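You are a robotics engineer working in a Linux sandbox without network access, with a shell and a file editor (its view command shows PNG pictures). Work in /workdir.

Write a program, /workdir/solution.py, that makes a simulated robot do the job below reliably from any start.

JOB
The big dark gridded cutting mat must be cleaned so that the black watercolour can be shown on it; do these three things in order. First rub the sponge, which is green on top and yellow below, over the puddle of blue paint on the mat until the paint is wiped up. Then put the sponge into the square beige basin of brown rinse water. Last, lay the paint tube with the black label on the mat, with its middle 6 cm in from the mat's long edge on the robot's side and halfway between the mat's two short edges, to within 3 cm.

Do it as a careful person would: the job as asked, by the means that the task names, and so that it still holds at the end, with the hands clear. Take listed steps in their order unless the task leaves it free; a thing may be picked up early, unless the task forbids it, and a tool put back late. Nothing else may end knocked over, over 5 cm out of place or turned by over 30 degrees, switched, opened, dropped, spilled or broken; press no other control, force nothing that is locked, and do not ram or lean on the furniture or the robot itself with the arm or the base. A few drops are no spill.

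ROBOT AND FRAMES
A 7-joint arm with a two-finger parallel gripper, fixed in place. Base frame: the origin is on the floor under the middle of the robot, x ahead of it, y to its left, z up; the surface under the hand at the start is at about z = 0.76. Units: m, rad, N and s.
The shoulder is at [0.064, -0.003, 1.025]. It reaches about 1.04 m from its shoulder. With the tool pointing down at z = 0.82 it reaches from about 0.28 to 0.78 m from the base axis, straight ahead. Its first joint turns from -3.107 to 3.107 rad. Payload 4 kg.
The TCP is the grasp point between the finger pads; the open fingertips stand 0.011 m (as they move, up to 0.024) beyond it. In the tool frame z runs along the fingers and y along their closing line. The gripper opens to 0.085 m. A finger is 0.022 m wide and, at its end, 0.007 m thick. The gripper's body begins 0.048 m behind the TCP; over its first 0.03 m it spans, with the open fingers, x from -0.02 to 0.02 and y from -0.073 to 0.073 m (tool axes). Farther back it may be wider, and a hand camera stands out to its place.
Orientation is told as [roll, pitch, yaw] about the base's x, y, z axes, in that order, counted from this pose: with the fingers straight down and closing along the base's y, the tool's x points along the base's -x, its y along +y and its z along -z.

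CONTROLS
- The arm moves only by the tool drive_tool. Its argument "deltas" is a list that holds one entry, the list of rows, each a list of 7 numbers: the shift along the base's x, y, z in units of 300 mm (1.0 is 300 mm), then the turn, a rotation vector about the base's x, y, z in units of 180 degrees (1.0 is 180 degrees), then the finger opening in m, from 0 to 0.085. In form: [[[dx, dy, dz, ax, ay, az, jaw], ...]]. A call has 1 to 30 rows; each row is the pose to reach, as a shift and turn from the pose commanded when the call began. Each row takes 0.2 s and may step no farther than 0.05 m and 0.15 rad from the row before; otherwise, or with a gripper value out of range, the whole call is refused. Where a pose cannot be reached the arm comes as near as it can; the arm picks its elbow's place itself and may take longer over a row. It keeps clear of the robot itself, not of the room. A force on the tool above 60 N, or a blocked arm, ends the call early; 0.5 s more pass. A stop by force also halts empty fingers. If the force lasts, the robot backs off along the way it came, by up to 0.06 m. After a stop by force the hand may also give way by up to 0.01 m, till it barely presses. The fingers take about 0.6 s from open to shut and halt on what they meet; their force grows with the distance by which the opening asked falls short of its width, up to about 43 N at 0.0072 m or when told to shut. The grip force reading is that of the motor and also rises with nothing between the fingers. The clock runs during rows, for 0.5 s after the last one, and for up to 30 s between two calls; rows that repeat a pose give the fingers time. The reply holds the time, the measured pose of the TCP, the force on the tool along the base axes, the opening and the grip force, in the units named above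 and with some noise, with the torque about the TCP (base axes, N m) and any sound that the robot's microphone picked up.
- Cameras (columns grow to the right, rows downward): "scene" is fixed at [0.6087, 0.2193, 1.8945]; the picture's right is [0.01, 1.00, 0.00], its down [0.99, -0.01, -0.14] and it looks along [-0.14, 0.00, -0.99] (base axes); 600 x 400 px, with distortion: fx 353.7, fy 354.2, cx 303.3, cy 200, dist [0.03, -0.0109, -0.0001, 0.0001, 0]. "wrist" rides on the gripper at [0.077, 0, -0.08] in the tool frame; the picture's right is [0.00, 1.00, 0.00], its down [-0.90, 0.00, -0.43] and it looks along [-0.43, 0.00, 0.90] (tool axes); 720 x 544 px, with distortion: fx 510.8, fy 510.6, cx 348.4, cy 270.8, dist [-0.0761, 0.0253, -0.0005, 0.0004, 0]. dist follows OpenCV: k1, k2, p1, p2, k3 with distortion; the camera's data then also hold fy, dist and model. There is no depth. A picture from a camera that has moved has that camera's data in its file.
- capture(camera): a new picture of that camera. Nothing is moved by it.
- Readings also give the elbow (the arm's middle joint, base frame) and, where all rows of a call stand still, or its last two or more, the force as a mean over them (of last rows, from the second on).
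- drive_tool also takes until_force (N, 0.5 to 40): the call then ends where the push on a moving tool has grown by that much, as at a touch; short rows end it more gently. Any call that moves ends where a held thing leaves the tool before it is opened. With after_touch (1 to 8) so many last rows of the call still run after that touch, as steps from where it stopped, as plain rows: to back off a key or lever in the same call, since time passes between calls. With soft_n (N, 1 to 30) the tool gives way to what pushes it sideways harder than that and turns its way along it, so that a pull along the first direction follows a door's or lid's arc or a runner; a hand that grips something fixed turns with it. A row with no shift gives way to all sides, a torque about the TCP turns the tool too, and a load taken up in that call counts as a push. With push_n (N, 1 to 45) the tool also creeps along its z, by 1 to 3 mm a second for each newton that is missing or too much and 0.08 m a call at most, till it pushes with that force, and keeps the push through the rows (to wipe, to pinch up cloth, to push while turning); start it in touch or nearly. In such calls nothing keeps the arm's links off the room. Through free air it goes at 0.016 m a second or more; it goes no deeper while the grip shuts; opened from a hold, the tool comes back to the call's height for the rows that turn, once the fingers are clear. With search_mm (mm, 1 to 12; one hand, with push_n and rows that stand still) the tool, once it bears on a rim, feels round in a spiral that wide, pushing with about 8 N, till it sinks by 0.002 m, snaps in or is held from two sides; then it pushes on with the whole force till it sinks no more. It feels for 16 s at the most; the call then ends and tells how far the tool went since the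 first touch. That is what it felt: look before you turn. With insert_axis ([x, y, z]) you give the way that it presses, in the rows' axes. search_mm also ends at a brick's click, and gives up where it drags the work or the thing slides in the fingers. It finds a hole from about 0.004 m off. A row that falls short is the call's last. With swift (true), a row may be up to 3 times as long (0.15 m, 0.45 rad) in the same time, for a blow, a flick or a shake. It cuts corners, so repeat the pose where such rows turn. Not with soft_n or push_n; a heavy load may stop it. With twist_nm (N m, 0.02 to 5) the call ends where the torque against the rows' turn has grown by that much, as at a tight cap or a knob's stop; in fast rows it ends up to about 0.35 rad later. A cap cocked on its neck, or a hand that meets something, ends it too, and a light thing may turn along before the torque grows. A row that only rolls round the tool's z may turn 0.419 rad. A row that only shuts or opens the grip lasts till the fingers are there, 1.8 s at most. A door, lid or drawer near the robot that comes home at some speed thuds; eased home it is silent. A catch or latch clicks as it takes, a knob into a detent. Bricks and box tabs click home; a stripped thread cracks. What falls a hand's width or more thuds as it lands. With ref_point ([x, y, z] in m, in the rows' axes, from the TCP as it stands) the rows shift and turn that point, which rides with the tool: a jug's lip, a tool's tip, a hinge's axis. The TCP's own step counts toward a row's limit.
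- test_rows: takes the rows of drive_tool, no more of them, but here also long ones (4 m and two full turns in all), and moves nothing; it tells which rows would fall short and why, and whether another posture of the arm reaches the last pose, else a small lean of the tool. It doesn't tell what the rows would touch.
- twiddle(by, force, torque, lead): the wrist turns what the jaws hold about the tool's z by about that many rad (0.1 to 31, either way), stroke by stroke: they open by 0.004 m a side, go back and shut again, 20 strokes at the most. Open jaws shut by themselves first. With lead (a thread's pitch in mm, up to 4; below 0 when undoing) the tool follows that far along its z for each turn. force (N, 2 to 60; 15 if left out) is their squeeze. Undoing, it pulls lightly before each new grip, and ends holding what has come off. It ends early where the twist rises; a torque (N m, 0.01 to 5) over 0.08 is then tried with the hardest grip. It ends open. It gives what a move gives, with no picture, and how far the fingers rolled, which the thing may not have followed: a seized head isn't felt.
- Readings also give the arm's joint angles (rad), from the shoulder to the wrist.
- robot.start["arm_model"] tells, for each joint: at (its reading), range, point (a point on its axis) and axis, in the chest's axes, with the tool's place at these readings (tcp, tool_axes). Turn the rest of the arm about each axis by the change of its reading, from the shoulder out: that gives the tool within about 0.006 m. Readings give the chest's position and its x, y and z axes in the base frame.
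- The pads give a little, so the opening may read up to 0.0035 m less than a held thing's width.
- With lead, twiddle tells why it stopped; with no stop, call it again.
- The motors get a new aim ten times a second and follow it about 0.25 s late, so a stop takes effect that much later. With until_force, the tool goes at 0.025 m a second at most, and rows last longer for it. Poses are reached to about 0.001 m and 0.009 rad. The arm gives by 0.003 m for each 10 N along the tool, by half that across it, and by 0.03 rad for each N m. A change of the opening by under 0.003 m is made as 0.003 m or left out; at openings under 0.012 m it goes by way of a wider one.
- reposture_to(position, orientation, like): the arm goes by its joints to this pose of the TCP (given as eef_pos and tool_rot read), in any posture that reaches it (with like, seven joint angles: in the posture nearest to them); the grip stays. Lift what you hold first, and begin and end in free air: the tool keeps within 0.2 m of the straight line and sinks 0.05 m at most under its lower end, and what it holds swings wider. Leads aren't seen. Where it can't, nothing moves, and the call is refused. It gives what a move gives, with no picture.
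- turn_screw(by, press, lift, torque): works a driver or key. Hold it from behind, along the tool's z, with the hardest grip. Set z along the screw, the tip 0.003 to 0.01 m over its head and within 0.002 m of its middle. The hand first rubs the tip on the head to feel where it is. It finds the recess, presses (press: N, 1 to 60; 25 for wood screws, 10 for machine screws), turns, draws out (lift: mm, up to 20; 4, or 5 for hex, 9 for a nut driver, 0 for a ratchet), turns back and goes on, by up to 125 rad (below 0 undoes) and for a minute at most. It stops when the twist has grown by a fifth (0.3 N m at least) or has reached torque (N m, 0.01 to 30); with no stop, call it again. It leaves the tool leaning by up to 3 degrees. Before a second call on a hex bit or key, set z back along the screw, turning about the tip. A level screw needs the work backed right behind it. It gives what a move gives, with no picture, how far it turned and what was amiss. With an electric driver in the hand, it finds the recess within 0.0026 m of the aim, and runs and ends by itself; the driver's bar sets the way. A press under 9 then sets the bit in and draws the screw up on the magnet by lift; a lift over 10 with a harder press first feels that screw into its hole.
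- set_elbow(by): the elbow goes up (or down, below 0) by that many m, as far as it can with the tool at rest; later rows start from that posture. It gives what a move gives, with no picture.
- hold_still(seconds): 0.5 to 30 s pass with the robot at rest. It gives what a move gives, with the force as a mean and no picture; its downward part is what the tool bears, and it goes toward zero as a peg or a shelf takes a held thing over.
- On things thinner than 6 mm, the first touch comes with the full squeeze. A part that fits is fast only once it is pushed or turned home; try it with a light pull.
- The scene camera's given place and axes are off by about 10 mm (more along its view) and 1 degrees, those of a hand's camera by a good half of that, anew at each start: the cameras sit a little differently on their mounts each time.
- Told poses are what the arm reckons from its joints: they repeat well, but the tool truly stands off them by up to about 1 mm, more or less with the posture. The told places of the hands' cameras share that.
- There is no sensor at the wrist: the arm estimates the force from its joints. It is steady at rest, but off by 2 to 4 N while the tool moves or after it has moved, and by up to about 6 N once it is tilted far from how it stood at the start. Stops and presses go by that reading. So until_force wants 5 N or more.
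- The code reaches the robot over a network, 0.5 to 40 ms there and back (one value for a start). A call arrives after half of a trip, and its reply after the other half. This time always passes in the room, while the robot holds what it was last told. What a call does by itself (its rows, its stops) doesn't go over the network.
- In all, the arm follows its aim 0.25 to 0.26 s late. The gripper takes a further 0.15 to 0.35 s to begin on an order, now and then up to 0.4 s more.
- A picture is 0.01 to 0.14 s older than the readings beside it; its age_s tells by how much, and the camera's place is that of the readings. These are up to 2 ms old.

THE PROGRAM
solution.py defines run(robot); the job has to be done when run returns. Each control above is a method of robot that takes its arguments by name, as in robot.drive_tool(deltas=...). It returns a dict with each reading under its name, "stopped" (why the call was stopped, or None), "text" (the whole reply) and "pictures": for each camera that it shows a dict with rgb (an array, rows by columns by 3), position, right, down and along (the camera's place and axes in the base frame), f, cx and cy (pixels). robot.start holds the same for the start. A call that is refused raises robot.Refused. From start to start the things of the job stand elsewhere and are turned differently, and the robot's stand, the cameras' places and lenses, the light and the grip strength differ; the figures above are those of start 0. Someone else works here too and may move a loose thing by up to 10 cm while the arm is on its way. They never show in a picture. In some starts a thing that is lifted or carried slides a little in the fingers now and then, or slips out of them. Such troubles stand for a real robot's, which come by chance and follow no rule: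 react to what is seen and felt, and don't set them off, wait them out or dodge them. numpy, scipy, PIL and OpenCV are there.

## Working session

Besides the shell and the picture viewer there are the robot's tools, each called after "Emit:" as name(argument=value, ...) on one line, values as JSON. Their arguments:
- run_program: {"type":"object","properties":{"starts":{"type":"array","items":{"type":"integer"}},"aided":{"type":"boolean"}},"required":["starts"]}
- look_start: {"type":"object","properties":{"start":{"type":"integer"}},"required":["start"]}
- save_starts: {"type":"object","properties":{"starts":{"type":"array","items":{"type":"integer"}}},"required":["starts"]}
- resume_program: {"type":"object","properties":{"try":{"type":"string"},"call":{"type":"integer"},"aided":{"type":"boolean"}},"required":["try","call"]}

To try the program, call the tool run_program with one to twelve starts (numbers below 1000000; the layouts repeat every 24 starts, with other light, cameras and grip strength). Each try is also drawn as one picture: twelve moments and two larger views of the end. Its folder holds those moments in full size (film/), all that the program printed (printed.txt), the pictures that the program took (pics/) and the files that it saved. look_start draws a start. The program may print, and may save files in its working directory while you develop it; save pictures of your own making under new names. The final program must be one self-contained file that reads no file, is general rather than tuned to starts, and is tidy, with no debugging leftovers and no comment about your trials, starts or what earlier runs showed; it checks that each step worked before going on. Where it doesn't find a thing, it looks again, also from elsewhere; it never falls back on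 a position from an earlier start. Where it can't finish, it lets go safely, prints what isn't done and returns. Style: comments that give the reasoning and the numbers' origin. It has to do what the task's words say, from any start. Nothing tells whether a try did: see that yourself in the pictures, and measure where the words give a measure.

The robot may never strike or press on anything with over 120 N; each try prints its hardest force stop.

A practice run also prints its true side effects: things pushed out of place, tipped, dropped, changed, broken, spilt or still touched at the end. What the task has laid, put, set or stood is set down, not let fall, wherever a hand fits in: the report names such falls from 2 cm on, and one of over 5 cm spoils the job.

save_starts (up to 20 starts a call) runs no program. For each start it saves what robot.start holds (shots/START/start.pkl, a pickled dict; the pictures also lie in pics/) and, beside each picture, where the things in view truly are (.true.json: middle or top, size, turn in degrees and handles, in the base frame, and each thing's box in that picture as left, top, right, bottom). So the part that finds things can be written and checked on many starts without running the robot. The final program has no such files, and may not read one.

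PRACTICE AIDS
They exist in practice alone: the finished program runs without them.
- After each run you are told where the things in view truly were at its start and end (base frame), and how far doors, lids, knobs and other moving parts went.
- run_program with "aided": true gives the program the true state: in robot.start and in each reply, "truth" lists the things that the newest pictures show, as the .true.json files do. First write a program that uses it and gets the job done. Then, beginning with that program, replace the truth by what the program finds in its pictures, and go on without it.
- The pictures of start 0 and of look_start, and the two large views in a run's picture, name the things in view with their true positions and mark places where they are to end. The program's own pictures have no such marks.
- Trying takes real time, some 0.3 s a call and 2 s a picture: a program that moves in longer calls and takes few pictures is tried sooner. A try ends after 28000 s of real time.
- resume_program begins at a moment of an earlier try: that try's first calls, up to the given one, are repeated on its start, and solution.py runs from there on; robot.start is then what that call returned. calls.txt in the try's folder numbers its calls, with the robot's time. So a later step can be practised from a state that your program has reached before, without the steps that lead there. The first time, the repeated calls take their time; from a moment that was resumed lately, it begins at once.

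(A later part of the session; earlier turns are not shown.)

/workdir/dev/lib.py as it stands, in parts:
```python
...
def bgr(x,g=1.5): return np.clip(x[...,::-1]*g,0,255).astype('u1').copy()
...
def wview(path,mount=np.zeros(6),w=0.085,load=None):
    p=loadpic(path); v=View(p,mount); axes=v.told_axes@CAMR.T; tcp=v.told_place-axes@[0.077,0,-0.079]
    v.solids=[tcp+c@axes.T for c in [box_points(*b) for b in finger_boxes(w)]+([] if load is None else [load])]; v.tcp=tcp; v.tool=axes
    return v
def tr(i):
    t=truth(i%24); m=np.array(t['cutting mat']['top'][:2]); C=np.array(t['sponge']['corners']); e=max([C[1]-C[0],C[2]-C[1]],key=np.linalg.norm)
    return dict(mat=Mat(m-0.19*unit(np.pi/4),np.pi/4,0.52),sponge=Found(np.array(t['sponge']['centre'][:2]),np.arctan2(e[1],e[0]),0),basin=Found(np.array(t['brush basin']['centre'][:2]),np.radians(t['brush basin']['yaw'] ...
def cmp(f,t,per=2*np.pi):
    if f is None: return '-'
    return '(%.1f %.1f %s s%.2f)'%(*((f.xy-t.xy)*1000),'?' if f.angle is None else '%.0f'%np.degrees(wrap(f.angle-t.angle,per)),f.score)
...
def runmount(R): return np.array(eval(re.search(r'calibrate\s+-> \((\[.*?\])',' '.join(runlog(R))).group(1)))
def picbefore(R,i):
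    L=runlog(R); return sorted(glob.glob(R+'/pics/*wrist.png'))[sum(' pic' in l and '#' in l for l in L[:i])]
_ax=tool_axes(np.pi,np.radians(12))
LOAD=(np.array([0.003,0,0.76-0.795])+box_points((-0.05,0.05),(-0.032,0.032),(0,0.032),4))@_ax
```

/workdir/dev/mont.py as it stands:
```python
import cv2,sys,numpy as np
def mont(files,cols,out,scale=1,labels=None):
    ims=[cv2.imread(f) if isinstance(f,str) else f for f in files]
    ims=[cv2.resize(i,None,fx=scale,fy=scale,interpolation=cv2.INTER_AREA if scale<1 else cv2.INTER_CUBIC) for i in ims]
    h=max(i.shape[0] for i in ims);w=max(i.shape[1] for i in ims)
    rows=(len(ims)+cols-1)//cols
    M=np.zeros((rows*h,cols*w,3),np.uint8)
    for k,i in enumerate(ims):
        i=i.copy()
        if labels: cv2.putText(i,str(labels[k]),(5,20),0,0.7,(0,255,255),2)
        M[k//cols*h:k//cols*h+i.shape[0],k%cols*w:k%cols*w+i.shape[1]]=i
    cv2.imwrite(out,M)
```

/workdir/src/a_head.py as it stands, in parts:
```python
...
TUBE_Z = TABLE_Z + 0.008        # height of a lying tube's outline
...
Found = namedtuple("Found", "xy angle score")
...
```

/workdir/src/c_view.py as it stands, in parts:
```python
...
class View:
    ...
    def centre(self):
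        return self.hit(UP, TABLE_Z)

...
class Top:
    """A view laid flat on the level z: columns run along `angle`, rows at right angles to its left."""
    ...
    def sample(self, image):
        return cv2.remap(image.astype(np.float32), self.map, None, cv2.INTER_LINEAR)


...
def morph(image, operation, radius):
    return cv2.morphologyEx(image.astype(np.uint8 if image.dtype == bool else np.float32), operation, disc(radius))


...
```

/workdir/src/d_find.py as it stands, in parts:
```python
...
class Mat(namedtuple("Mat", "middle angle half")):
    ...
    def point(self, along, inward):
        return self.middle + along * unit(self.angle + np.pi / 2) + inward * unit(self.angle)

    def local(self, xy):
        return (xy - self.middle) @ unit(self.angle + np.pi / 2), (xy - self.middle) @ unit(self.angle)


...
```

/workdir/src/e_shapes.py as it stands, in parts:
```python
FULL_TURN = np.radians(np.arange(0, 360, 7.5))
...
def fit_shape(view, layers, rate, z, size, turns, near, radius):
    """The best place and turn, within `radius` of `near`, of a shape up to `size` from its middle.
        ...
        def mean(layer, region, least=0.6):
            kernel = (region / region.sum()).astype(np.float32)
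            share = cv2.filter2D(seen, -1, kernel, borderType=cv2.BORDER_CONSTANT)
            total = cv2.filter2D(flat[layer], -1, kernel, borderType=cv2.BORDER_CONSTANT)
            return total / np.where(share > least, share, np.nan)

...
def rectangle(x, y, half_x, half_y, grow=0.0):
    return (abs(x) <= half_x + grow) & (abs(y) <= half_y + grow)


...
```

View /workdir/dev/m1.png

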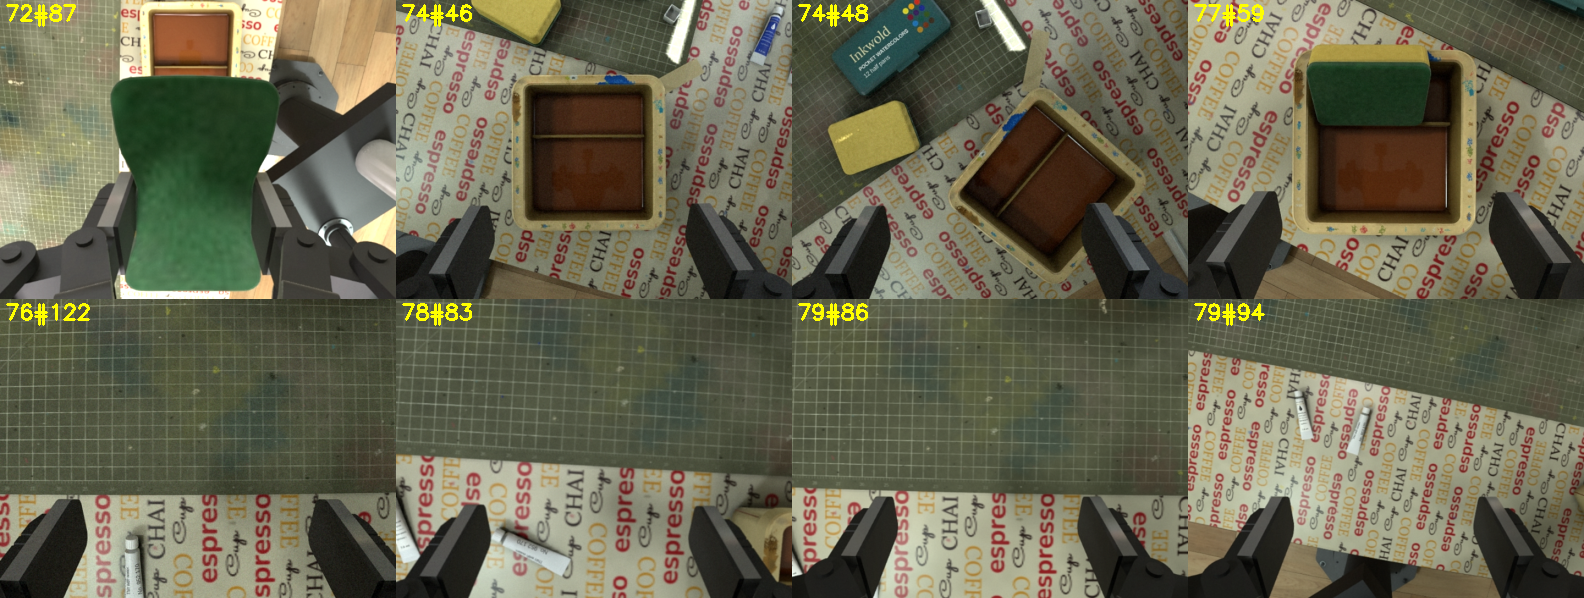

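Emit:
resume_program(try="027_start78", call=83, aided=true)

```text
start 78: the program ran to its end; ended at 153 s after 9 calls; force stops 0; side effects: tube black was dropped, not set down; picture: runs/030_start78/film.png
truly, at the start (base frame, m): sponge middle [0.368, 0.22, 0.776]; brush basin middle [0.576, 0.211, 0.8], turned 44.0 degrees; black paint tube middle [0.387, 0.429, 0.764], turned -45.0 degrees; cutting mat top [0.672, 0.531, 0.762], turned -45.0 degrees
truly, at the end (base frame, m): sponge middle [0.559, 0.197, 0.79]; brush basin middle [0.576, 0.211, 0.8], turned 44.0 degrees; black paint tube middle [0.404, 0.402, 0.764], turned -159.0 degrees; cutting mat top [0.672, 0.531, 0.762], turned -45.0 degrees; tube cap middle [0.392, 0.436, 0.768], turned -159.0 degrees; white paint tube middle [0.32, 0.507, 0.764], turned -25.0 degrees; tube cap middle [0.335, 0.54, 0.768], turned -25.0 degrees
```

Emit:
resume_program(try="027_start79", call=86, aided=true)

```text
start 79: the program ran to its end; ended at 156 s after 9 calls; force stops 0; side effects: none; picture: runs/031_start79/film.png
truly, at the start (base frame, m): sponge middle [0.25, 0.303, 0.776]; brush basin middle [0.61, 0.083, 0.8], turned -93.0 degrees; black paint tube middle [0.316, 0.429, 0.764], turned -45.0 degrees; cutting mat top [0.601, 0.53, 0.762], turned -45.0 degrees; white paint tube middle [0.249, 0.507, 0.764], turned -25.0 degrees; tube cap middle [0.264, 0.54, 0.768], turned -25.0 degrees
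truly, at the end (base frame, m): sponge middle [0.611, 0.104, 0.79]; brush basin middle [0.61, 0.083, 0.8], turned -93.0 degrees; black paint tube middle [0.309, 0.437, 0.764], turned 127.0 degrees; cutting mat top [0.601, 0.53, 0.762], turned -45.0 degrees; tube cap middle [0.338, 0.458, 0.768], turned 127.0 degrees; white paint tube middle [0.249, 0.507, 0.764], turned -25.0 degrees; tube cap middle [0.264, 0.54, 0.768], turned -25.0 degrees
truly, parts that move: watercolour set lid turns from 0 (shut) to 184 (open) degrees: -0 at the start, -0 to -0 on the way, -0 at the end
```

```bash
cd /workdir/dev && python3 - <<'P'
from lib import *
ims=[]
for R,O,c in ((glob.glob('/workdir/runs/030*')[0],'027_start78',(0.36,0.45)),(glob.glob('/workdir/runs/031*')[0],'027_start79',(0.29,0.46))):
    m=runmount('/workdir/runs/'+O); F=sorted(glob.glob(R+'/pics/*wrist.png')); print(F)
    for f in F[-4:-1]:
        v=wview(f,m); ims.append(bgr(Top(v,np.array(c),0.1,0.0004,TUBE_Z,np.pi/4).sample(v.rgb),1.4))
mont(ims,3,'m1.png',1.0,['']*len(ims))
P
```

```text
['/workdir/runs/030_start78/pics/106_wrist.png', '/workdir/runs/030_start78/pics/109_wrist.png', '/workdir/runs/030_start78/pics/111_wrist.png', '/workdir/runs/030_start78/pics/114_wrist.png', '/workdir/runs/030_start78/pics/116_wrist.png']
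['/workdir/runs/031_start79/pics/108_wrist.png', '/workdir/runs/031_start79/pics/111_wrist.png', '/workdir/runs/031_start79/pics/113_wrist.png', '/workdir/runs/031_start79/pics/116_wrist.png', '/workdir/runs/031_start79/pics/118_wrist.png']
```

View /workdir/dev/m1.png

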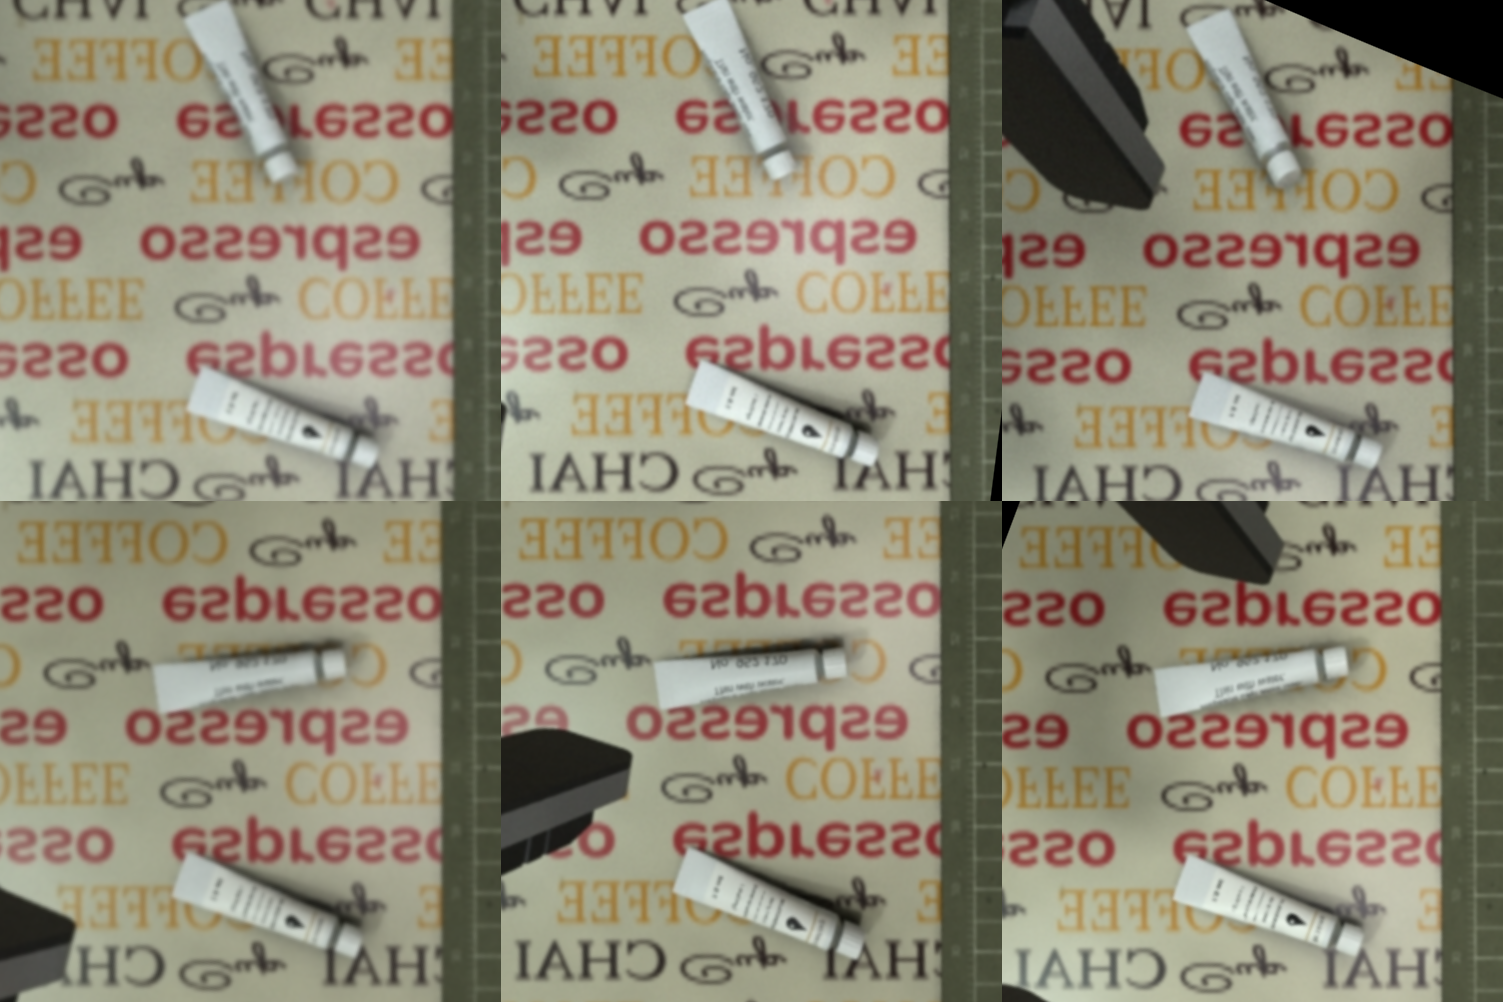

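```bash
cd /workdir/dev && cat > t_back.py <<'P'
from lib import *
from multiprocessing import Pool
cv2.setNumThreads(1)
def raw(view,near,radius):
    white = np.log(view.rgb.min(2)); marks = morph(white, cv2.MORPH_ERODE, 2)
    def rate(x, y, mean):
        crimp, cap = mean(0, rectangle(x + 0.028, y, 0.009, 0.007)), mean(0, rectangle(x - 0.034, y, 0.003, 0.004))
        around = np.max([mean(0, rectangle(x, y - 0.013, 0.03, 0.002)), mean(0, rectangle(x, y + 0.013, 0.03, 0.002)),
                         mean(0, rectangle(x + 0.045, y, 0.003, 0.012))], 0)
        middle = mean(1, rectangle(x - 0.012, y, 0.005, 0.0015))
        neck = mean(0, rectangle(x - 0.027, y, 0.0015, 0.004))
        return np.minimum(np.min([crimp, cap, middle+0.1], 0) - around, 0.4) + np.minimum(np.minimum(cap, middle) - neck, 0.3) - 2*np.maximum(crimp-middle-0.15,0)
    return fit_shape(view, [white, marks], rate, TUBE_Z, 0.05, FULL_TURN, near, radius)
T={78:Found(np.array([0.404,0.402]),np.radians(-159-90),0),79:Found(np.array([0.309,0.437]),np.radians(37),0),76:Found(np.array([0.351,0.396]),np.radians(45),0)}
def pos(a):
    f,s=a; v=wview(f,runmount('/workdir/runs/027_start%d'%s)); t=T[s]
    if not Top(v,t.xy,0.04,0.004).seen.all(): return None
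    w=tr(s)['mat'].point(0.235,-0.075)
    return '%d h%.2f back %s  white %.2f'%(s,v.place[2]-0.76,cmp(raw(v,t.xy,0.03),t),raw(v,w,0.03).score)
def neg(a):
    R,k=a; s=int(R.split('start')[-1]); v=wview(sorted(glob.glob(R+'/pics/*wrist.png'))[k],runmount(R)); r=raw(v,v.centre(),0.2)
    return '%d %.2f@%s'%(s,r.score,np.round(tr(s)['mat'].local(r.xy),2))
P=[(f,78) for f in sorted(glob.glob('/workdir/runs/030*/pics/*wrist.png'))[1:]]+[(f,79) for f in sorted(glob.glob('/workdir/runs/031*/pics/*wrist.png'))[1:]]
for s in T: P+=[(f,s) for f in sorted(glob.glob('/workdir/runs/027_start%d/pics/*wrist.png'%s))[-11:]]
with Pool(2) as pool:
    for o in pool.imap(pos,P):
        if o: print(o,flush=True)
    if len(sys.argv)>1: print(list(pool.imap(neg,[(R,k) for i,R in enumerate(sorted(glob.glob('/workdir/runs/026*'))) for k in (1+i%2,4+i%2,6+i%2)])))
P
time python3 t_back.py 1
```

```text
78 h0.36 back (-1.2 1.9 -3 s0.68)  white 0.52
78 h0.27 back (-1.2 1.9 -2 s0.70)  white 0.51
78 h0.42 back (-1.2 2.6 -2 s0.70)  white 0.43
79 h0.38 back (1.2 3.3 -6 s0.70)  white 0.46
79 h0.29 back (2.6 0.5 2 s0.70)  white 0.47
79 h0.44 back (2.6 0.5 2 s0.70)  white 0.45
78 h0.36 back (0.7 2.6 3 s0.58)  white 0.16
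78 h0.42 back (-0.5 2.6 2 s0.67)  white 0.42
78 h0.42 back (-0.5 2.4 3 s0.53)  white 0.47
78 h0.44 back (0.7 1.9 2 s0.69)  white 0.45
78 h0.44 back (-1.7 2.6 5 s0.57)  white 0.38
79 h0.44 back (1.9 0.0 3 s0.61)  white 0.43
79 h0.44 back (0.0 2.6 -1 s0.47)  white 0.40
79 h0.46 back (2.4 4.0 -6 s0.70)  white 0.44
79 h0.46 back (0.7 0.5 2 s0.69)  white -inf
76 h0.35 back (2.6 0.0 3 s0.58)  white -inf
76 h0.41 back (2.6 0.5 3 s0.70)  white 0.46
76 h0.41 back (0.7 -2.6 4 s0.54)  white 0.28
76 h0.43 back (1.9 0.5 -2 s0.70)  white 0.46
76 h0.43 back (0.0 -0.7 -2 s0.70)  white 0.36
['1008 0.62@[-0.12 -0.08]', '1008 0.70@[ 0.01 -0.02]', '1008 0.57@[0.54 0.15]', '1009 0.61@[-0.3  -0.02]', '1009 0.52@[ 0.16 -0.11]', '1009 0.70@[-0.41 -0.09]', '1010 0.61@[-0.16 -0.02]', '1010 0.63@[ 0.22 -0.05]', '1010 0.57@[0.72 0.09]', '1011 0.62@[-0.4  -0.07]', '1011 0.55@[ 0.24 -0.08]', '1011 0.70@[-0.69  0.08]', '1012 0.53@[-0.16 -0.02]', '1012 0.52@[ 0.16 -0.07]', '1012 0.62@[0.51 0.29]', '1013 0.64@[-0.34 -0.1 ]', '1013 0.51@[ 0.01 -0.18]', '1013 0.70@[-0.69  0.08]', '500022 0.51@[-0.08 -0.2 ]', '500022 0.64@[-0.11 -0.01]', '500022 0.60@[0.54 0.15]', '500023 0.70@[-0.39 -0.06]', '500023 0.54@[-0.03 -0.21]', '500023 0.70@[-0.69  0.08]', '500024 0.50@[-0.16 -0.02]', '500024 0.52@[ 0.01 -0.18]', '500024 0.53@[0.51 0.22]', '500025 0.70@[-0.29 -0.07]', '500025 0.61@[ 0.13 -0.26]', '500025 0.70@[-0.69  0.08]', '500026 0.61@[-0.16 -0.02]', '500026 0.65@[ 0.21 -0.05]', '500026 0.60@[0.54 0.15]', '500027 0.58@[-0.38 -0.14]', '500027 0.50@[ 0.13 -0.15]', '500027 0.70@[-0.69  0.09]']
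real	2m31.846s
user	4m51.358s
sys	0m0.581s
```

```bash
cd /workdir && ls && wc -l src/* && cat src/a_head.py src/b_arm.py src/c_view.py
```

```text
dev
pics
runs
shots
solution.py
src
src_old2
start0
   74 src/a_head.py
  142 src/b_arm.py
  123 src/c_view.py
   90 src/d_find.py
  141 src/e_shapes.py
  431 src/f_job.py
 1001 total
"""Wipe the blue paint off the cutting mat, put the sponge in the basin, lay the black tube on the mat.

The scene camera is a few centimetres off at the table, so it only tells where to look. All that
is gripped or measured is seen by the hand camera, whose mount is first calibrated on the table's
print. Things can be moved or can slip, so each one is looked at again just before it is touched,
and each step is checked in a picture afterwards.
"""
from collections import namedtuple
from contextlib import suppress
from copy import copy
from itertools import chain, product

import cv2
import numpy as np
from scipy.optimize import least_squares
from scipy.spatial import cKDTree
from scipy.spatial.transform import Rotation

TABLE_Z = 0.76                  # given with the job
MAT_Z = TABLE_Z + 0.002
GOAL_INSET = 0.06               # given with the job

# Sizes of the things (m), measured in calibrated top views.
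MAT_LENGTH, MAT_WIDTH = 1.04, 0.46
SPONGE = np.array([0.092, 0.062, 0.032])    # length, width, height
RIM_Z = TABLE_Z + 0.080
RIM_OUTER = 0.080               # half side of the basin
RIM_INNER = (0.069, 0.065)      # half sides of its opening: across and along the divider
DIVIDER_X = 0.0185              # from the basin's middle; the large compartment is on the other side
DIVIDER_Z = TABLE_Z + 0.058
WATER_Z = TABLE_Z + 0.040
TUBE_Z = TABLE_Z + 0.008        # height of a lying tube's outline

# The arm, from its joint model: the wrist is 0.31 m behind the TCP and gets 0.244 to 0.735 m from
# the shoulder. Both ends are avoided, as the arm moves and feels poorly there.
SHOULDER = np.array([0.06, 0.0, 1.025])
HAND_LENGTH = 0.31
WRIST_RANGE = (0.27, 0.715)
OPEN = 0.085
UP = np.array([0.0, 0.0, 1.0])
TOOL_DOWN = np.diag([-1.0, 1.0, -1.0])
TRAVEL_Z = RIM_Z + 0.07         # TCP height at which the hand and what it holds clear the basin

Found = namedtuple("Found", "xy angle score")


class Trouble(Exception):
    """A step cannot be finished."""


class Retry(Trouble):
    """A step did not work out, and can be begun anew from how things are now."""


def unit(angle):
    return np.array([np.cos(angle), np.sin(angle)])


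def at(xy, z):
    return np.array([xy[0], xy[1], z], float)


def wrap(angle, period=2 * np.pi):
    return (angle + period / 2) % period - period / 2


def turn_by(rotvec):
    return Rotation.from_rotvec(rotvec).as_matrix()


def rotvec_of(matrix):
    return Rotation.from_matrix(matrix).as_rotvec()


# ---------------------------------------------------------------------------------- the hand

def azimuth(p):
    return np.arctan2(p[1] - SHOULDER[1], p[0] - SHOULDER[0])


def easy_yaw(p):
    """The yaw that has the last joint in mid range at p: the camera is then on the far side."""
    return azimuth(p) - np.pi


def yaw_along(angle, p):
    """Of the two yaws that put the fingers on either side of a line, the easier one."""
    return easy_yaw(p) + wrap(angle - easy_yaw(p), np.pi)


def tool_axes(yaw, lean, roll=0.0):
    """Lean tips the fingers to the camera's side and keeps their ends level; roll tips them sideways."""
    return Rotation.from_euler("xyz", [roll, lean, yaw]).as_matrix() @ TOOL_DOWN


def angles_of(axes):
    return Rotation.from_matrix(axes @ TOOL_DOWN).as_euler("xyz")


def wrist_distance(p, axes):
    return np.linalg.norm(p - HAND_LENGTH * axes[:, 2] - SHOULDER)


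def within_reach(place, axes):
    """Tips the tool outward or inward, as little as needed to reach place(axes)."""
    for _ in range(60):
        p = place(axes)
        distance = wrist_distance(p, axes)
        if WRIST_RANGE[0] <= distance <= WRIST_RANGE[1]:
            break
        outward = at(unit(azimuth(p) - np.pi / 2), 0) * (1 if distance > WRIST_RANGE[1] else -1)
        axes = turn_by(outward * np.radians(1)) @ axes
    return place(axes), axes


def tip_depth(opening):
    """How far the fingertips stand beyond the TCP: they swing on an arc, from 0.024 to 0.011 m."""
    return np.interp(opening, [0, 0.03, 0.05, 0.07, OPEN], [0.024, 0.023, 0.021, 0.016, 0.011])


def box_points(x, y, z, n=2):
    return np.stack(np.meshgrid(*(np.linspace(a, b, n) for a, b in (x, y, z))), -1).reshape(-1, 3)


def finger_boxes(opening):
    """Tip, finger and knuckle on each side, as ranges in tool axes (from the hand's side view)."""
    tip, inner = tip_depth(opening), opening / 2
    return [((-half, half), (side * inner, side * (inner + thick)), (tip - near, tip - far))
            for side in (-1, 1)
            for half, thick, near, far in ((0.011, 0.007, 0.0, 0.006), (0.011, 0.0125, 0.006, 0.04),
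                                           (0.018, 0.030, 0.04, 0.06))]


def hand_points(opening):
    """Points all over the fingers, the gripper's body and the camera, in tool axes."""
    body = ((-0.02, 0.02), (-0.073, 0.073), (-0.048, -0.11))
    camera = ((0.04, 0.10), (-0.025, 0.025), (-0.065, -0.11))
    return np.vstack([box_points(*b, 5) for b in finger_boxes(opening)]
                     + [box_points(*b, 12) for b in (body, camera)])


def steps_through(poses, step):
    """Poses along the straight lines between (position, axes) poses, each within one row of the last."""
    rows = []
    for (p0, axes0), (p1, axes1) in zip(poses, poses[1:]):
        # The yaw is counted from the easy one, so a turn never runs over the last joint's end.
        a0, a1 = angles_of(axes0), angles_of(axes1)
        for a, p in ((a0, p0), (a1, p1)):
            a[2] = easy_yaw(p) + wrap(a[2] - easy_yaw(p))
        n = int(max(np.linalg.norm(p1 - p0) / step, np.abs(a1 - a0).sum() / 0.14)) + 1     # a row may turn 0.15 rad
        for share in np.arange(1, n + 1) / n:
            roll, lean, yaw = a0 + share * (a1 - a0)
            rows.append((p0 + share * (p1 - p0), tool_axes(yaw, lean, roll)))
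    return rows


class Arm:
    """Moves the tool through poses in the base frame, and keeps track of the commanded pose."""

    def __init__(self, robot):
        self.robot = robot
        self.reading = robot.start
        self.opening = OPEN
        self.p, self.axes = self.measured()

    def measured(self):
        roll, lean, yaw = self.reading["tool_rot"]
        return np.array(self.reading["eef_pos"], float), tool_axes(yaw, lean, roll)

    def reposture(self, p, axes):
        """Goes to a pose with the elbow up and the rolling joints in mid range; False if refused."""
        angles = angles_of(axes)
        like = [azimuth(p), 0.4, 0.0, 1.5, 0.0, 1.0, wrap(angles[2] - easy_yaw(p))]
        try:
            self.reading = self.robot.reposture_to(position=p.tolist(), orientation=angles.tolist(),
                                                   like=[float(q) for q in like])
        except self.robot.Refused:
            return False
        self.p, self.axes = self.measured()
        return True

    def follow(self, poses, step=0.04, opening=None, pressing=False, **options):
        """Goes through (position, axes) poses in straight lines; False if it was stopped."""
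        self.opening = self.opening if opening is None else opening
        rows = steps_through([(self.p, self.axes)] + poses, step)
        for first in range(0, len(rows), 30):
            part = rows[first:first + 30]
            deltas = [np.r_[(p - self.p) / 0.3, rotvec_of(axes @ self.axes.T) / np.pi, self.opening].tolist()
                      for p, axes in part]
            self.reading = self.robot.drive_tool(deltas=[deltas], **options)
            self.p, self.axes = part[-1]
            # A pressing tool lags by what the arm gives; else a lag means that the command was cut short.
            lag = np.linalg.norm(self.measured()[0] - self.p)
            if self.reading["stopped"] or lag > (0.012 if pressing else 0.003):
                self.p, self.axes = self.measured()
            if self.reading["stopped"]:
                return False
        return True

    def move(self, p, axes=None, **options):
        return self.follow([(np.asarray(p, float), self.axes if axes is None else axes)], **options)

    def rise(self, z, step=0.03):
        if self.p[2] < z - 0.002:
            self.move(*within_reach(lambda _: at(self.p, z), self.axes), step=step)

    def way_to(self, p, axes, height):
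        """The poses that lead up to `height`, over and down."""
        return [within_reach(lambda _: at(q, height), a)
                for q, a in ((self.p, self.axes), (p, axes)) if q[2] < height - 0.002] + [(p, axes)]

    def grip(self, opening):
        # The fingers begin up to 0.75 s late and take 0.6 s: three rows and the call's pause cover that.
        self.follow([(self.p, self.axes)] * 3, opening=opening, pressing=True)


# ---------------------------------------------------------------------------------- pictures

class View:
    """A picture with its camera. `solids` are the corners of what the hand has in the way."""

    def __init__(self, picture, mount=np.zeros(6), solids=()):
        self.rgb = cv2.GaussianBlur(np.asarray(picture["rgb"], np.float32), (0, 0), 0.8) + 1.0
        self.focal = np.array([picture["f"], picture.get("fy", picture["f"])])
        self.middle = np.array([picture["cx"], picture["cy"]])
        self.dist = np.array(picture.get("dist", np.zeros(5)), float)
        self.told_place = np.array(picture["position"], float)
        told = np.array([picture[name] for name in ("right", "down", "along")], float).T
        self.told_axes = Rotation.from_matrix(told).as_matrix()
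        self.solids = solids
        self.remount(mount)

    def remount(self, mount):
        """mount: the camera's true shift and turn from the told pose, in its own axes."""
        self.place = self.told_place + self.told_axes @ mount[:3]
        self.axes = self.told_axes @ turn_by(mount[3:6])

    def pixels(self, points):
        """Columns and rows of points; what is far outside the view stays outside the picture."""
        local = (points - self.place) @ self.axes
        x, y = (np.clip(local[..., i] / np.maximum(local[..., 2], 1e-3), -1.3, 1.3) for i in (0, 1))
        k1, k2, p1, p2, k3 = self.dist
        r2 = x * x + y * y
        gain = 1 + r2 * (k1 + r2 * (k2 + r2 * k3))
        bent = np.stack([x * gain + 2 * p1 * x * y + p2 * (r2 + 2 * x * x),
                         y * gain + 2 * p2 * x * y + p1 * (r2 + 2 * y * y)], -1)
        return (bent * self.focal + self.middle).astype(np.float32)

    def hit(self, rays, z):
        """Where rays, given in the camera's axes, meet the level z."""
        rays = rays @ self.axes.T
        return (self.place + rays * ((z - self.place[2]) / rays[..., 2:]))[..., :2]

    def centre(self):
        return self.hit(UP, TABLE_Z)

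    def clear(self):
        """1 where the picture shows the room, 0 where the hand or its load hides it."""
        hidden = np.zeros(self.rgb.shape[:2], np.uint8)
        for corners in self.solids:
            cv2.fillConvexPoly(hidden, cv2.convexHull(self.pixels(corners).astype(np.int32)), 1)
        return 1.0 - cv2.dilate(hidden, disc(12)).astype(np.float32)


class Top:
    """A view laid flat on the level z: columns run along `angle`, rows at right angles to its left."""

    def __init__(self, view, centre, half, step, z=TABLE_Z, angle=0.0):
        nx, ny = np.ceil(np.broadcast_to(half, 2) / step).astype(int)
        self.x, self.y = np.meshgrid(np.arange(-nx, nx + 1) * step, np.arange(-ny, ny + 1) * step)
        self.xy = centre + self.x[..., None] * unit(angle) + self.y[..., None] * unit(angle + np.pi / 2)
        self.map = view.pixels(np.dstack([self.xy, np.full_like(self.x, z)]))
        self.seen = self.sample(view.clear()) > 0.99

    def sample(self, image):
        return cv2.remap(image.astype(np.float32), self.map, None, cv2.INTER_LINEAR)


def disc(radius):
    return cv2.getStructuringElement(cv2.MORPH_ELLIPSE, (2 * radius + 1, 2 * radius + 1))


def morph(image, operation, radius):
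    return cv2.morphologyEx(image.astype(np.uint8 if image.dtype == bool else np.float32), operation, disc(radius))


def blobs(mask):
    """The mask's connected parts, the largest first."""
    _, labels, stats, _ = cv2.connectedComponentsWithStats(mask.astype(np.uint8))
    return [labels == k + 1 for k in np.argsort(-stats[1:, cv2.CC_STAT_AREA])[:12]]


def match_prints(first, second, reach):
    """Pairs of rays to the same marks on the table, which the views place up to `reach` mm apart."""
    middle = (first.centre() + second.centre()) / 2
    tops = [Top(view, middle, 0.28, 0.001) for view in (first, second)]
    a, b = (top.sample(view.rgb.mean(2)) for top, view in zip(tops, (first, second)))
    half = 14
    wide = half + reach
    usable = cv2.erode((tops[0].seen & tops[1].seen).astype(np.uint8), np.ones((2 * half + 1,) * 2))
    usable[np.maximum(abs(tops[0].x), abs(tops[0].y)) > 0.278 - wide * 0.001] = 0
    corners = cv2.goodFeaturesToTrack(a, 100, 0.03, 12, mask=usable, blockSize=7)
    pairs = []
    for x, y in [] if corners is None else corners[:, 0].astype(int):
        score = cv2.matchTemplate(b[y - wide:y + wide + 1, x - wide:x + wide + 1],
                                  a[y - half:y + half + 1, x - half:x + half + 1], cv2.TM_CCOEFF_NORMED)
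        j, i = np.unravel_index(score.argmax(), score.shape)
        if score[j, i] > 0.8 and 0 < i < 2 * reach and 0 < j < 2 * reach:
            shift = [k - reach + (low - high) / (2 * (low - 2 * peak + high) - 1e-9)
                     for k, (low, peak, high) in ((i, score[j, i - 1:i + 2]), (j, score[j - 1:j + 2, i]))]
            pairs.append([at(tops[0].xy[y, x], TABLE_Z), at(tops[0].xy[y, x] + np.array(shift) * 0.001, TABLE_Z)])
    pairs = np.reshape(pairs, (-1, 2, 3))
    return [(pairs[:, k] - view.place) @ view.axes for k, view in enumerate((first, second))]


def calibrate(views):
    """The mount that makes the views agree on the table, and the number of marks that agree to 1.5 mm."""
    spread = np.array([0.006, 0.006, 0.012, 0.01, 0.01, 0.01])     # the mount's stated errors
    mount, gap = np.zeros(6), np.zeros(0)
    for view in views:
        view.remount(mount)
    for reach, tolerances in ((26, (0.02, 0.008, 0.003, 0.0015)), (5, (0.0015, 0.001))):
        pairs = [(a, b, *match_prints(a, b, reach)) for k, a in enumerate(views) for b in views[:k]
                 if np.linalg.norm(a.centre() - b.centre()) < 0.3]

        def gaps(trial):
            for view in views:
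                view.remount(trial)
            return np.vstack([np.zeros((0, 2))] + [a.hit(ra, TABLE_Z) - b.hit(rb, TABLE_Z) for a, b, ra, rb in pairs])

        # Marks on raised or moved things disagree for good, and lose their weight step by step.
        for tolerance in tolerances:
            weight = 1 / (1 + (gaps(mount) ** 2).sum(1, keepdims=True) / tolerance ** 2)
            mount = least_squares(lambda m: np.r_[(gaps(m) * weight).ravel() / 0.002, m / spread],
                                  mount, x_scale=spread).x
        gap = np.linalg.norm(gaps(mount), axis=1)
    return mount, int((gap < 0.0015).sum())
```

```bash
cd /workdir && cat src/d_find.py src/e_shapes.py
```

```text
# ---------------------------------------------------------------------------------- finding things
# Colours are told by their ratios, which shadows leave alone and a camera's cast shifts by under
# a tenth. Red/green and blue/green are about: sponge's top 0.5, 0.6; the sponge once the rinse
# water has dyed it 1.3, 0.8; mat 1.0, 0.75; cloth 1.05, 0.85; water 1.8, 0.5; paint 0.8, over 2.

def ratios(rgb):
    return rgb[..., 0] / np.maximum(rgb[..., 1], 1), rgb[..., 2] / np.maximum(rgb[..., 1], 1)


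def is_green(rgb):
    red, blue = ratios(rgb)
    return (red < 0.72) & (blue < 0.85)


def is_soaked(rgb):
    red, blue = ratios(rgb)
    return (red > 1.1) & (red < 1.55) & (blue > 0.62)


def is_water(rgb):
    red, blue = ratios(rgb)
    return (red > 1.45) & (blue < 0.8)


def is_paint(rgb):
    red, blue = ratios(rgb)
    return (blue > 1.25) & (blue > 1.3 * red)


def fit_line(points, tolerance):
    """The line through most of the points: its direction and those points."""
    best = np.zeros(len(points), bool)
    for a, b in points[np.random.default_rng(0).integers(len(points), size=(300, 2))]:
        if np.linalg.norm(b - a) > 0.03:
            on = abs((points - a) @ unit(np.arctan2(*(b - a)[::-1]) + np.pi / 2)) < tolerance
            best = on if on.sum() > best.sum() else best
    points = points[best]
    return (np.linalg.svd(points - points.mean(0), full_matrices=False)[2][0] if len(points) > 1 else unit(0)), points


class Mat(namedtuple("Mat", "middle angle half")):
    """The mat's long edge on the robot's side: its middle, the way in from it, and half its length."""

    @classmethod
    def from_edge(cls, direction, points):
        angle = np.arctan2(direction[1], direction[0]) + np.pi / 2
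        angle += np.pi if unit(angle) @ (points.mean(0) - SHOULDER[:2]) < 0 else 0
        offsets = (points - points.mean(0)) @ direction
        return cls(points.mean(0) + direction * (offsets.min() + offsets.max()) / 2, wrap(angle), np.ptp(offsets) / 2)

    def point(self, along, inward):
        return self.middle + along * unit(self.angle + np.pi / 2) + inward * unit(self.angle)

    def local(self, xy):
        return (xy - self.middle) @ unit(self.angle + np.pi / 2), (xy - self.middle) @ unit(self.angle)


def band_mean(image, first, last):
    """For each pixel, the mean of the pixels first..last columns to its right."""
    reach = max(abs(first), abs(last))
    kernel = np.zeros((1, 2 * reach + 1), np.float32)
    kernel[0, reach + first:reach + last + 1] = 1 / (last - first + 1)
    return cv2.filter2D(image.astype(np.float32), -1, kernel, borderType=cv2.BORDER_CONSTANT)


def rough_mat(view):
    """The longest line with printed cloth on the robot's side and darker plain olive beyond."""
    step = 0.005
    red = ratios(view.rgb)[0]
    printed = cv2.blur(abs(red - cv2.blur(red, (7, 7))), (7, 7)) > 0.025
    smooth = cv2.medianBlur(view.rgb, 5)
    red, blue = ratios(smooth)
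    olive = (red > 0.7) & (red < 1.15) & (blue < 0.87) & ~printed
    layers = np.dstack([np.log(smooth.mean(2)), printed, olive])
    best, found = 0.25, None        # a quarter of a metre of edge at the least
    for angle in azimuth(view.centre()) + np.radians(np.arange(-90, 91, 2)):
        top = Top(view, view.centre(), 0.75, step, angle=angle)
        light, cloth, plain = np.moveaxis(top.sample(layers), 2, 0)
        fall = band_mean(light, -4, -1) - band_mean(light, 1, 4)
        edge = np.clip(fall / 0.5, 0, 1) * band_mean(cloth, -8, -2) * band_mean(plain, 4, 14)
        away = top.xy - SHOULDER[:2]
        edge *= (away @ unit(angle) > 0) & (np.linalg.norm(away, axis=2) < 0.9)     # ahead, and in reach
        column = edge.sum(0).argmax()
        if edge[:, column].sum() * step > best:
            best = edge[:, column].sum() * step
            points = top.xy[cv2.medianBlur(edge[:, column], 5).ravel() > 0.3, column]
            found = Mat.from_edge(unit(angle + np.pi / 2), points)
    return found


FULL_TURN = np.radians(np.arange(0, 360, 7.5))
HALF_TURN = FULL_TURN[:24]


def fit_shape(view, layers, rate, z, size, turns, near, radius):
    """The best place and turn, within `radius` of `near`, of a shape up to `size` from its middle.

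    rate(x, y, mean) scores all places at once. x and y are coordinates in the shape, and
    mean(layer, region) is a layer's mean over the visible part of a region: NaN if too little shows.
    """
    best = Found(np.array(near, float), 0.0, -np.inf)
    coarse = max(size / 26, 0.0015)
    for step, radius, angles in ((coarse, radius, turns), (0.0007, 2 * coarse, np.radians(np.arange(-6, 6.1, 1.5)))):
        top = Top(view, best.xy, radius + size, step, z)
        seen = top.seen.astype(np.float32)
        flat = [top.sample(layer) * seen for layer in layers]
        span = np.arange(-int(size / step), int(size / step) + 1) * step
        gx, gy = np.meshgrid(span, span)

        def mean(layer, region, least=0.6):
            kernel = (region / region.sum()).astype(np.float32)
            share = cv2.filter2D(seen, -1, kernel, borderType=cv2.BORDER_CONSTANT)
            total = cv2.filter2D(flat[layer], -1, kernel, borderType=cv2.BORDER_CONSTANT)
            return total / np.where(share > least, share, np.nan)

        angles, best = best.angle + angles, best._replace(score=-np.inf)
        for angle in angles:
            c, s = unit(angle)
            score = rate(gx * c + gy * s, gy * c - gx * s, mean)
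            score[np.isnan(score) | (np.hypot(top.x, top.y) > radius)] = -np.inf
            k = np.unravel_index(score.argmax(), score.shape)
            if score[k] > best.score:
                best = Found(top.xy[k], angle, float(score[k]))
        if best.score == -np.inf:
            break
    return best


def rectangle(x, y, half_x, half_y, grow=0.0):
    return (abs(x) <= half_x + grow) & (abs(y) <= half_y + grow)


def frame(x, y, half_x, half_y, inner, outer):
    return rectangle(x, y, half_x, half_y, outer) & ~rectangle(x, y, half_x, half_y, inner)


def find_sponge(view, near, radius):
    """A green rectangle of the sponge's size with no green round it; the angle is its long side's."""
    half = SPONGE[:2] / 2

    def rate(x, y, mean):
        return mean(0, rectangle(x, y, *half), 0.7) - mean(0, frame(x, y, *half, 0, 0.008), 0.5)

    found = fit_shape(view, [is_green(view.rgb)], rate, TABLE_Z + SPONGE[2], 0.068, HALF_TURN, near, radius)
    return found if found.score > 0.78 else None


def find_basin(view, near, radius, turns=HALF_TURN):
    """A light rim round a dark inside with brown water in it; the angle is that of one of its sides."""
    light = np.log(np.minimum(view.rgb.mean(2), 160))       # capped, as the water may glare
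    water = is_water(view.rgb)

    def rate(x, y, mean):
        step = mean(0, frame(x, y, *RIM_INNER, 0, 0.007), 0.3) - mean(0, frame(x, y, *RIM_INNER, -0.006, 0), 0.3)
        return step * np.clip(mean(1, rectangle(x, y, *RIM_INNER), 0.15) / 0.25, 0, 1)

    found = fit_shape(view, [light, water], rate, RIM_Z, 0.105, turns, near, radius)
    return found if found.score > 0.5 else None


def find_divider(view, basin):
    """The direction from the basin's middle to its divider, whose top is a thin light line in the water."""
    lines = []
    for angle in basin.angle + np.arange(4) * np.pi / 2:
        top = Top(view, basin.xy + DIVIDER_X * unit(angle), (0.012, 0.055), 0.0007, DIVIDER_Z, angle)
        green = top.sample(np.log(view.rgb[..., 1]))
        ridge = np.minimum(green - band_mean(green, -8, -5), green - band_mean(green, 5, 8))
        ridge = np.clip(ridge, 0, 0.7)[top.seen.all(1)][:, 10:-10]
        lines.append((ridge.mean(0).max() if len(ridge) > 15 else 0.0, angle))
    (second, _), (first, angle) = sorted(lines)[-2:]
    return wrap(angle) if first > 0.15 and first > 2 * second else None


def sponge_in_basin(view, basin):
    """Whether a wet sponge shows inside the rim; even on end it shows a third of its top's area."""
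    top = Top(view, basin.xy, RIM_INNER, 0.001, WATER_Z + 0.01, basin.angle)
    soaked = morph((top.sample(is_soaked(view.rgb)) > 0.5) & top.seen, cv2.MORPH_OPEN, 6)
    return soaked.sum() * 1e-6 > 0.3 * SPONGE[0] * SPONGE[1]


def find_tube(view, near, radius):
    """A black label between a white crimp and a white cap; the angle points at the cap."""
    dark = np.log(morph(view.rgb.max(2), cv2.MORPH_OPEN, 3))        # opened to rub out the lettering
    white = np.log(view.rgb.min(2))

    def rate(x, y, mean):
        # The tube is 0.078 m long and narrows from 0.019 m at the crimp to 0.012 m at the cap.
        label = np.maximum(mean(0, rectangle(x + 0.0125, y, 0.0115, 0.007)),
                           mean(0, rectangle(x - 0.0115, y, 0.0125, 0.0055)))
        ends = np.minimum(mean(1, rectangle(x + 0.0315, y, 0.0045, 0.0085)),
                          mean(1, rectangle(x - 0.0345, y, 0.0045, 0.005)))
        sides = np.minimum(*(mean(0, rectangle(x, y - side, 0.022, 0.002)) for side in (-0.012, 0.012)))
        return ends - label + np.minimum(sides - label - 0.5, 0) + 0.3 * np.minimum(sides - label, 1.5)

    found = fit_shape(view, [dark, white], rate, TUBE_Z, 0.043, FULL_TURN, near, radius)
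    return found if found.score > 1.15 else None        # the tube scores over 1.5, print and clutter under 0.9


def find_paint(view, mat, near, radius):
    """A grid of square millimetres, and those of them that show paint on the mat."""
    top = Top(view, near, radius, 0.001, MAT_Z)
    along, inward = mat.local(top.xy)
    on_mat = (abs(along) < mat.half) & (inward > 0) & (inward < MAT_WIDTH)
    return top, (top.sample(is_paint(view.rgb)) > 0.5) & top.seen & on_mat


def find_puddle(view, mat):
    """The points of the largest patch of paint, if it is a puddle and all of it is in view."""
    top, paint = find_paint(view, mat, view.centre(), 0.3)
    for patch in blobs(morph(paint, cv2.MORPH_CLOSE, 4))[:1]:
        if patch.sum() > 500 and top.seen[morph(patch, cv2.MORPH_DILATE, 5) > 0].all():
            return top.xy[patch]
    return None


def edge_points(view, start, angle, depth, width):
    """Where lighter cloth ends and the dark mat begins, on lines along `angle` round `start`."""
    top = Top(view, start, (depth + 0.03, width), 0.001, MAT_Z, angle)
    if not top.seen.any():
        return np.zeros((0, 2))
    light = np.maximum(top.sample(view.rgb.mean(2)), 1)
    dark, bright = np.percentile(light[top.seen], [20, 80])
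    light[morph(light > 1.4 * bright, cv2.MORPH_DILATE, 2) > 0] = dark      # a streak of sun is no cloth
    # The median takes out the mat's grid and the closing the cloth's print.
    light = np.log(morph(cv2.medianBlur(light, 5), cv2.MORPH_CLOSE, 5))
    fall = np.minimum(band_mean(light, -4, -1) - band_mean(light, 1, 4),
                      band_mean(light, -20, -1) - band_mean(light, 1, 20))
    fall[band_mean(top.seen, -21, 21) < 0.999] = 0
    rows = np.arange(0, len(fall), 3)
    columns = fall[rows].argmax(1)
    return top.xy[rows, columns][fall[rows, columns] > 0.4]
```

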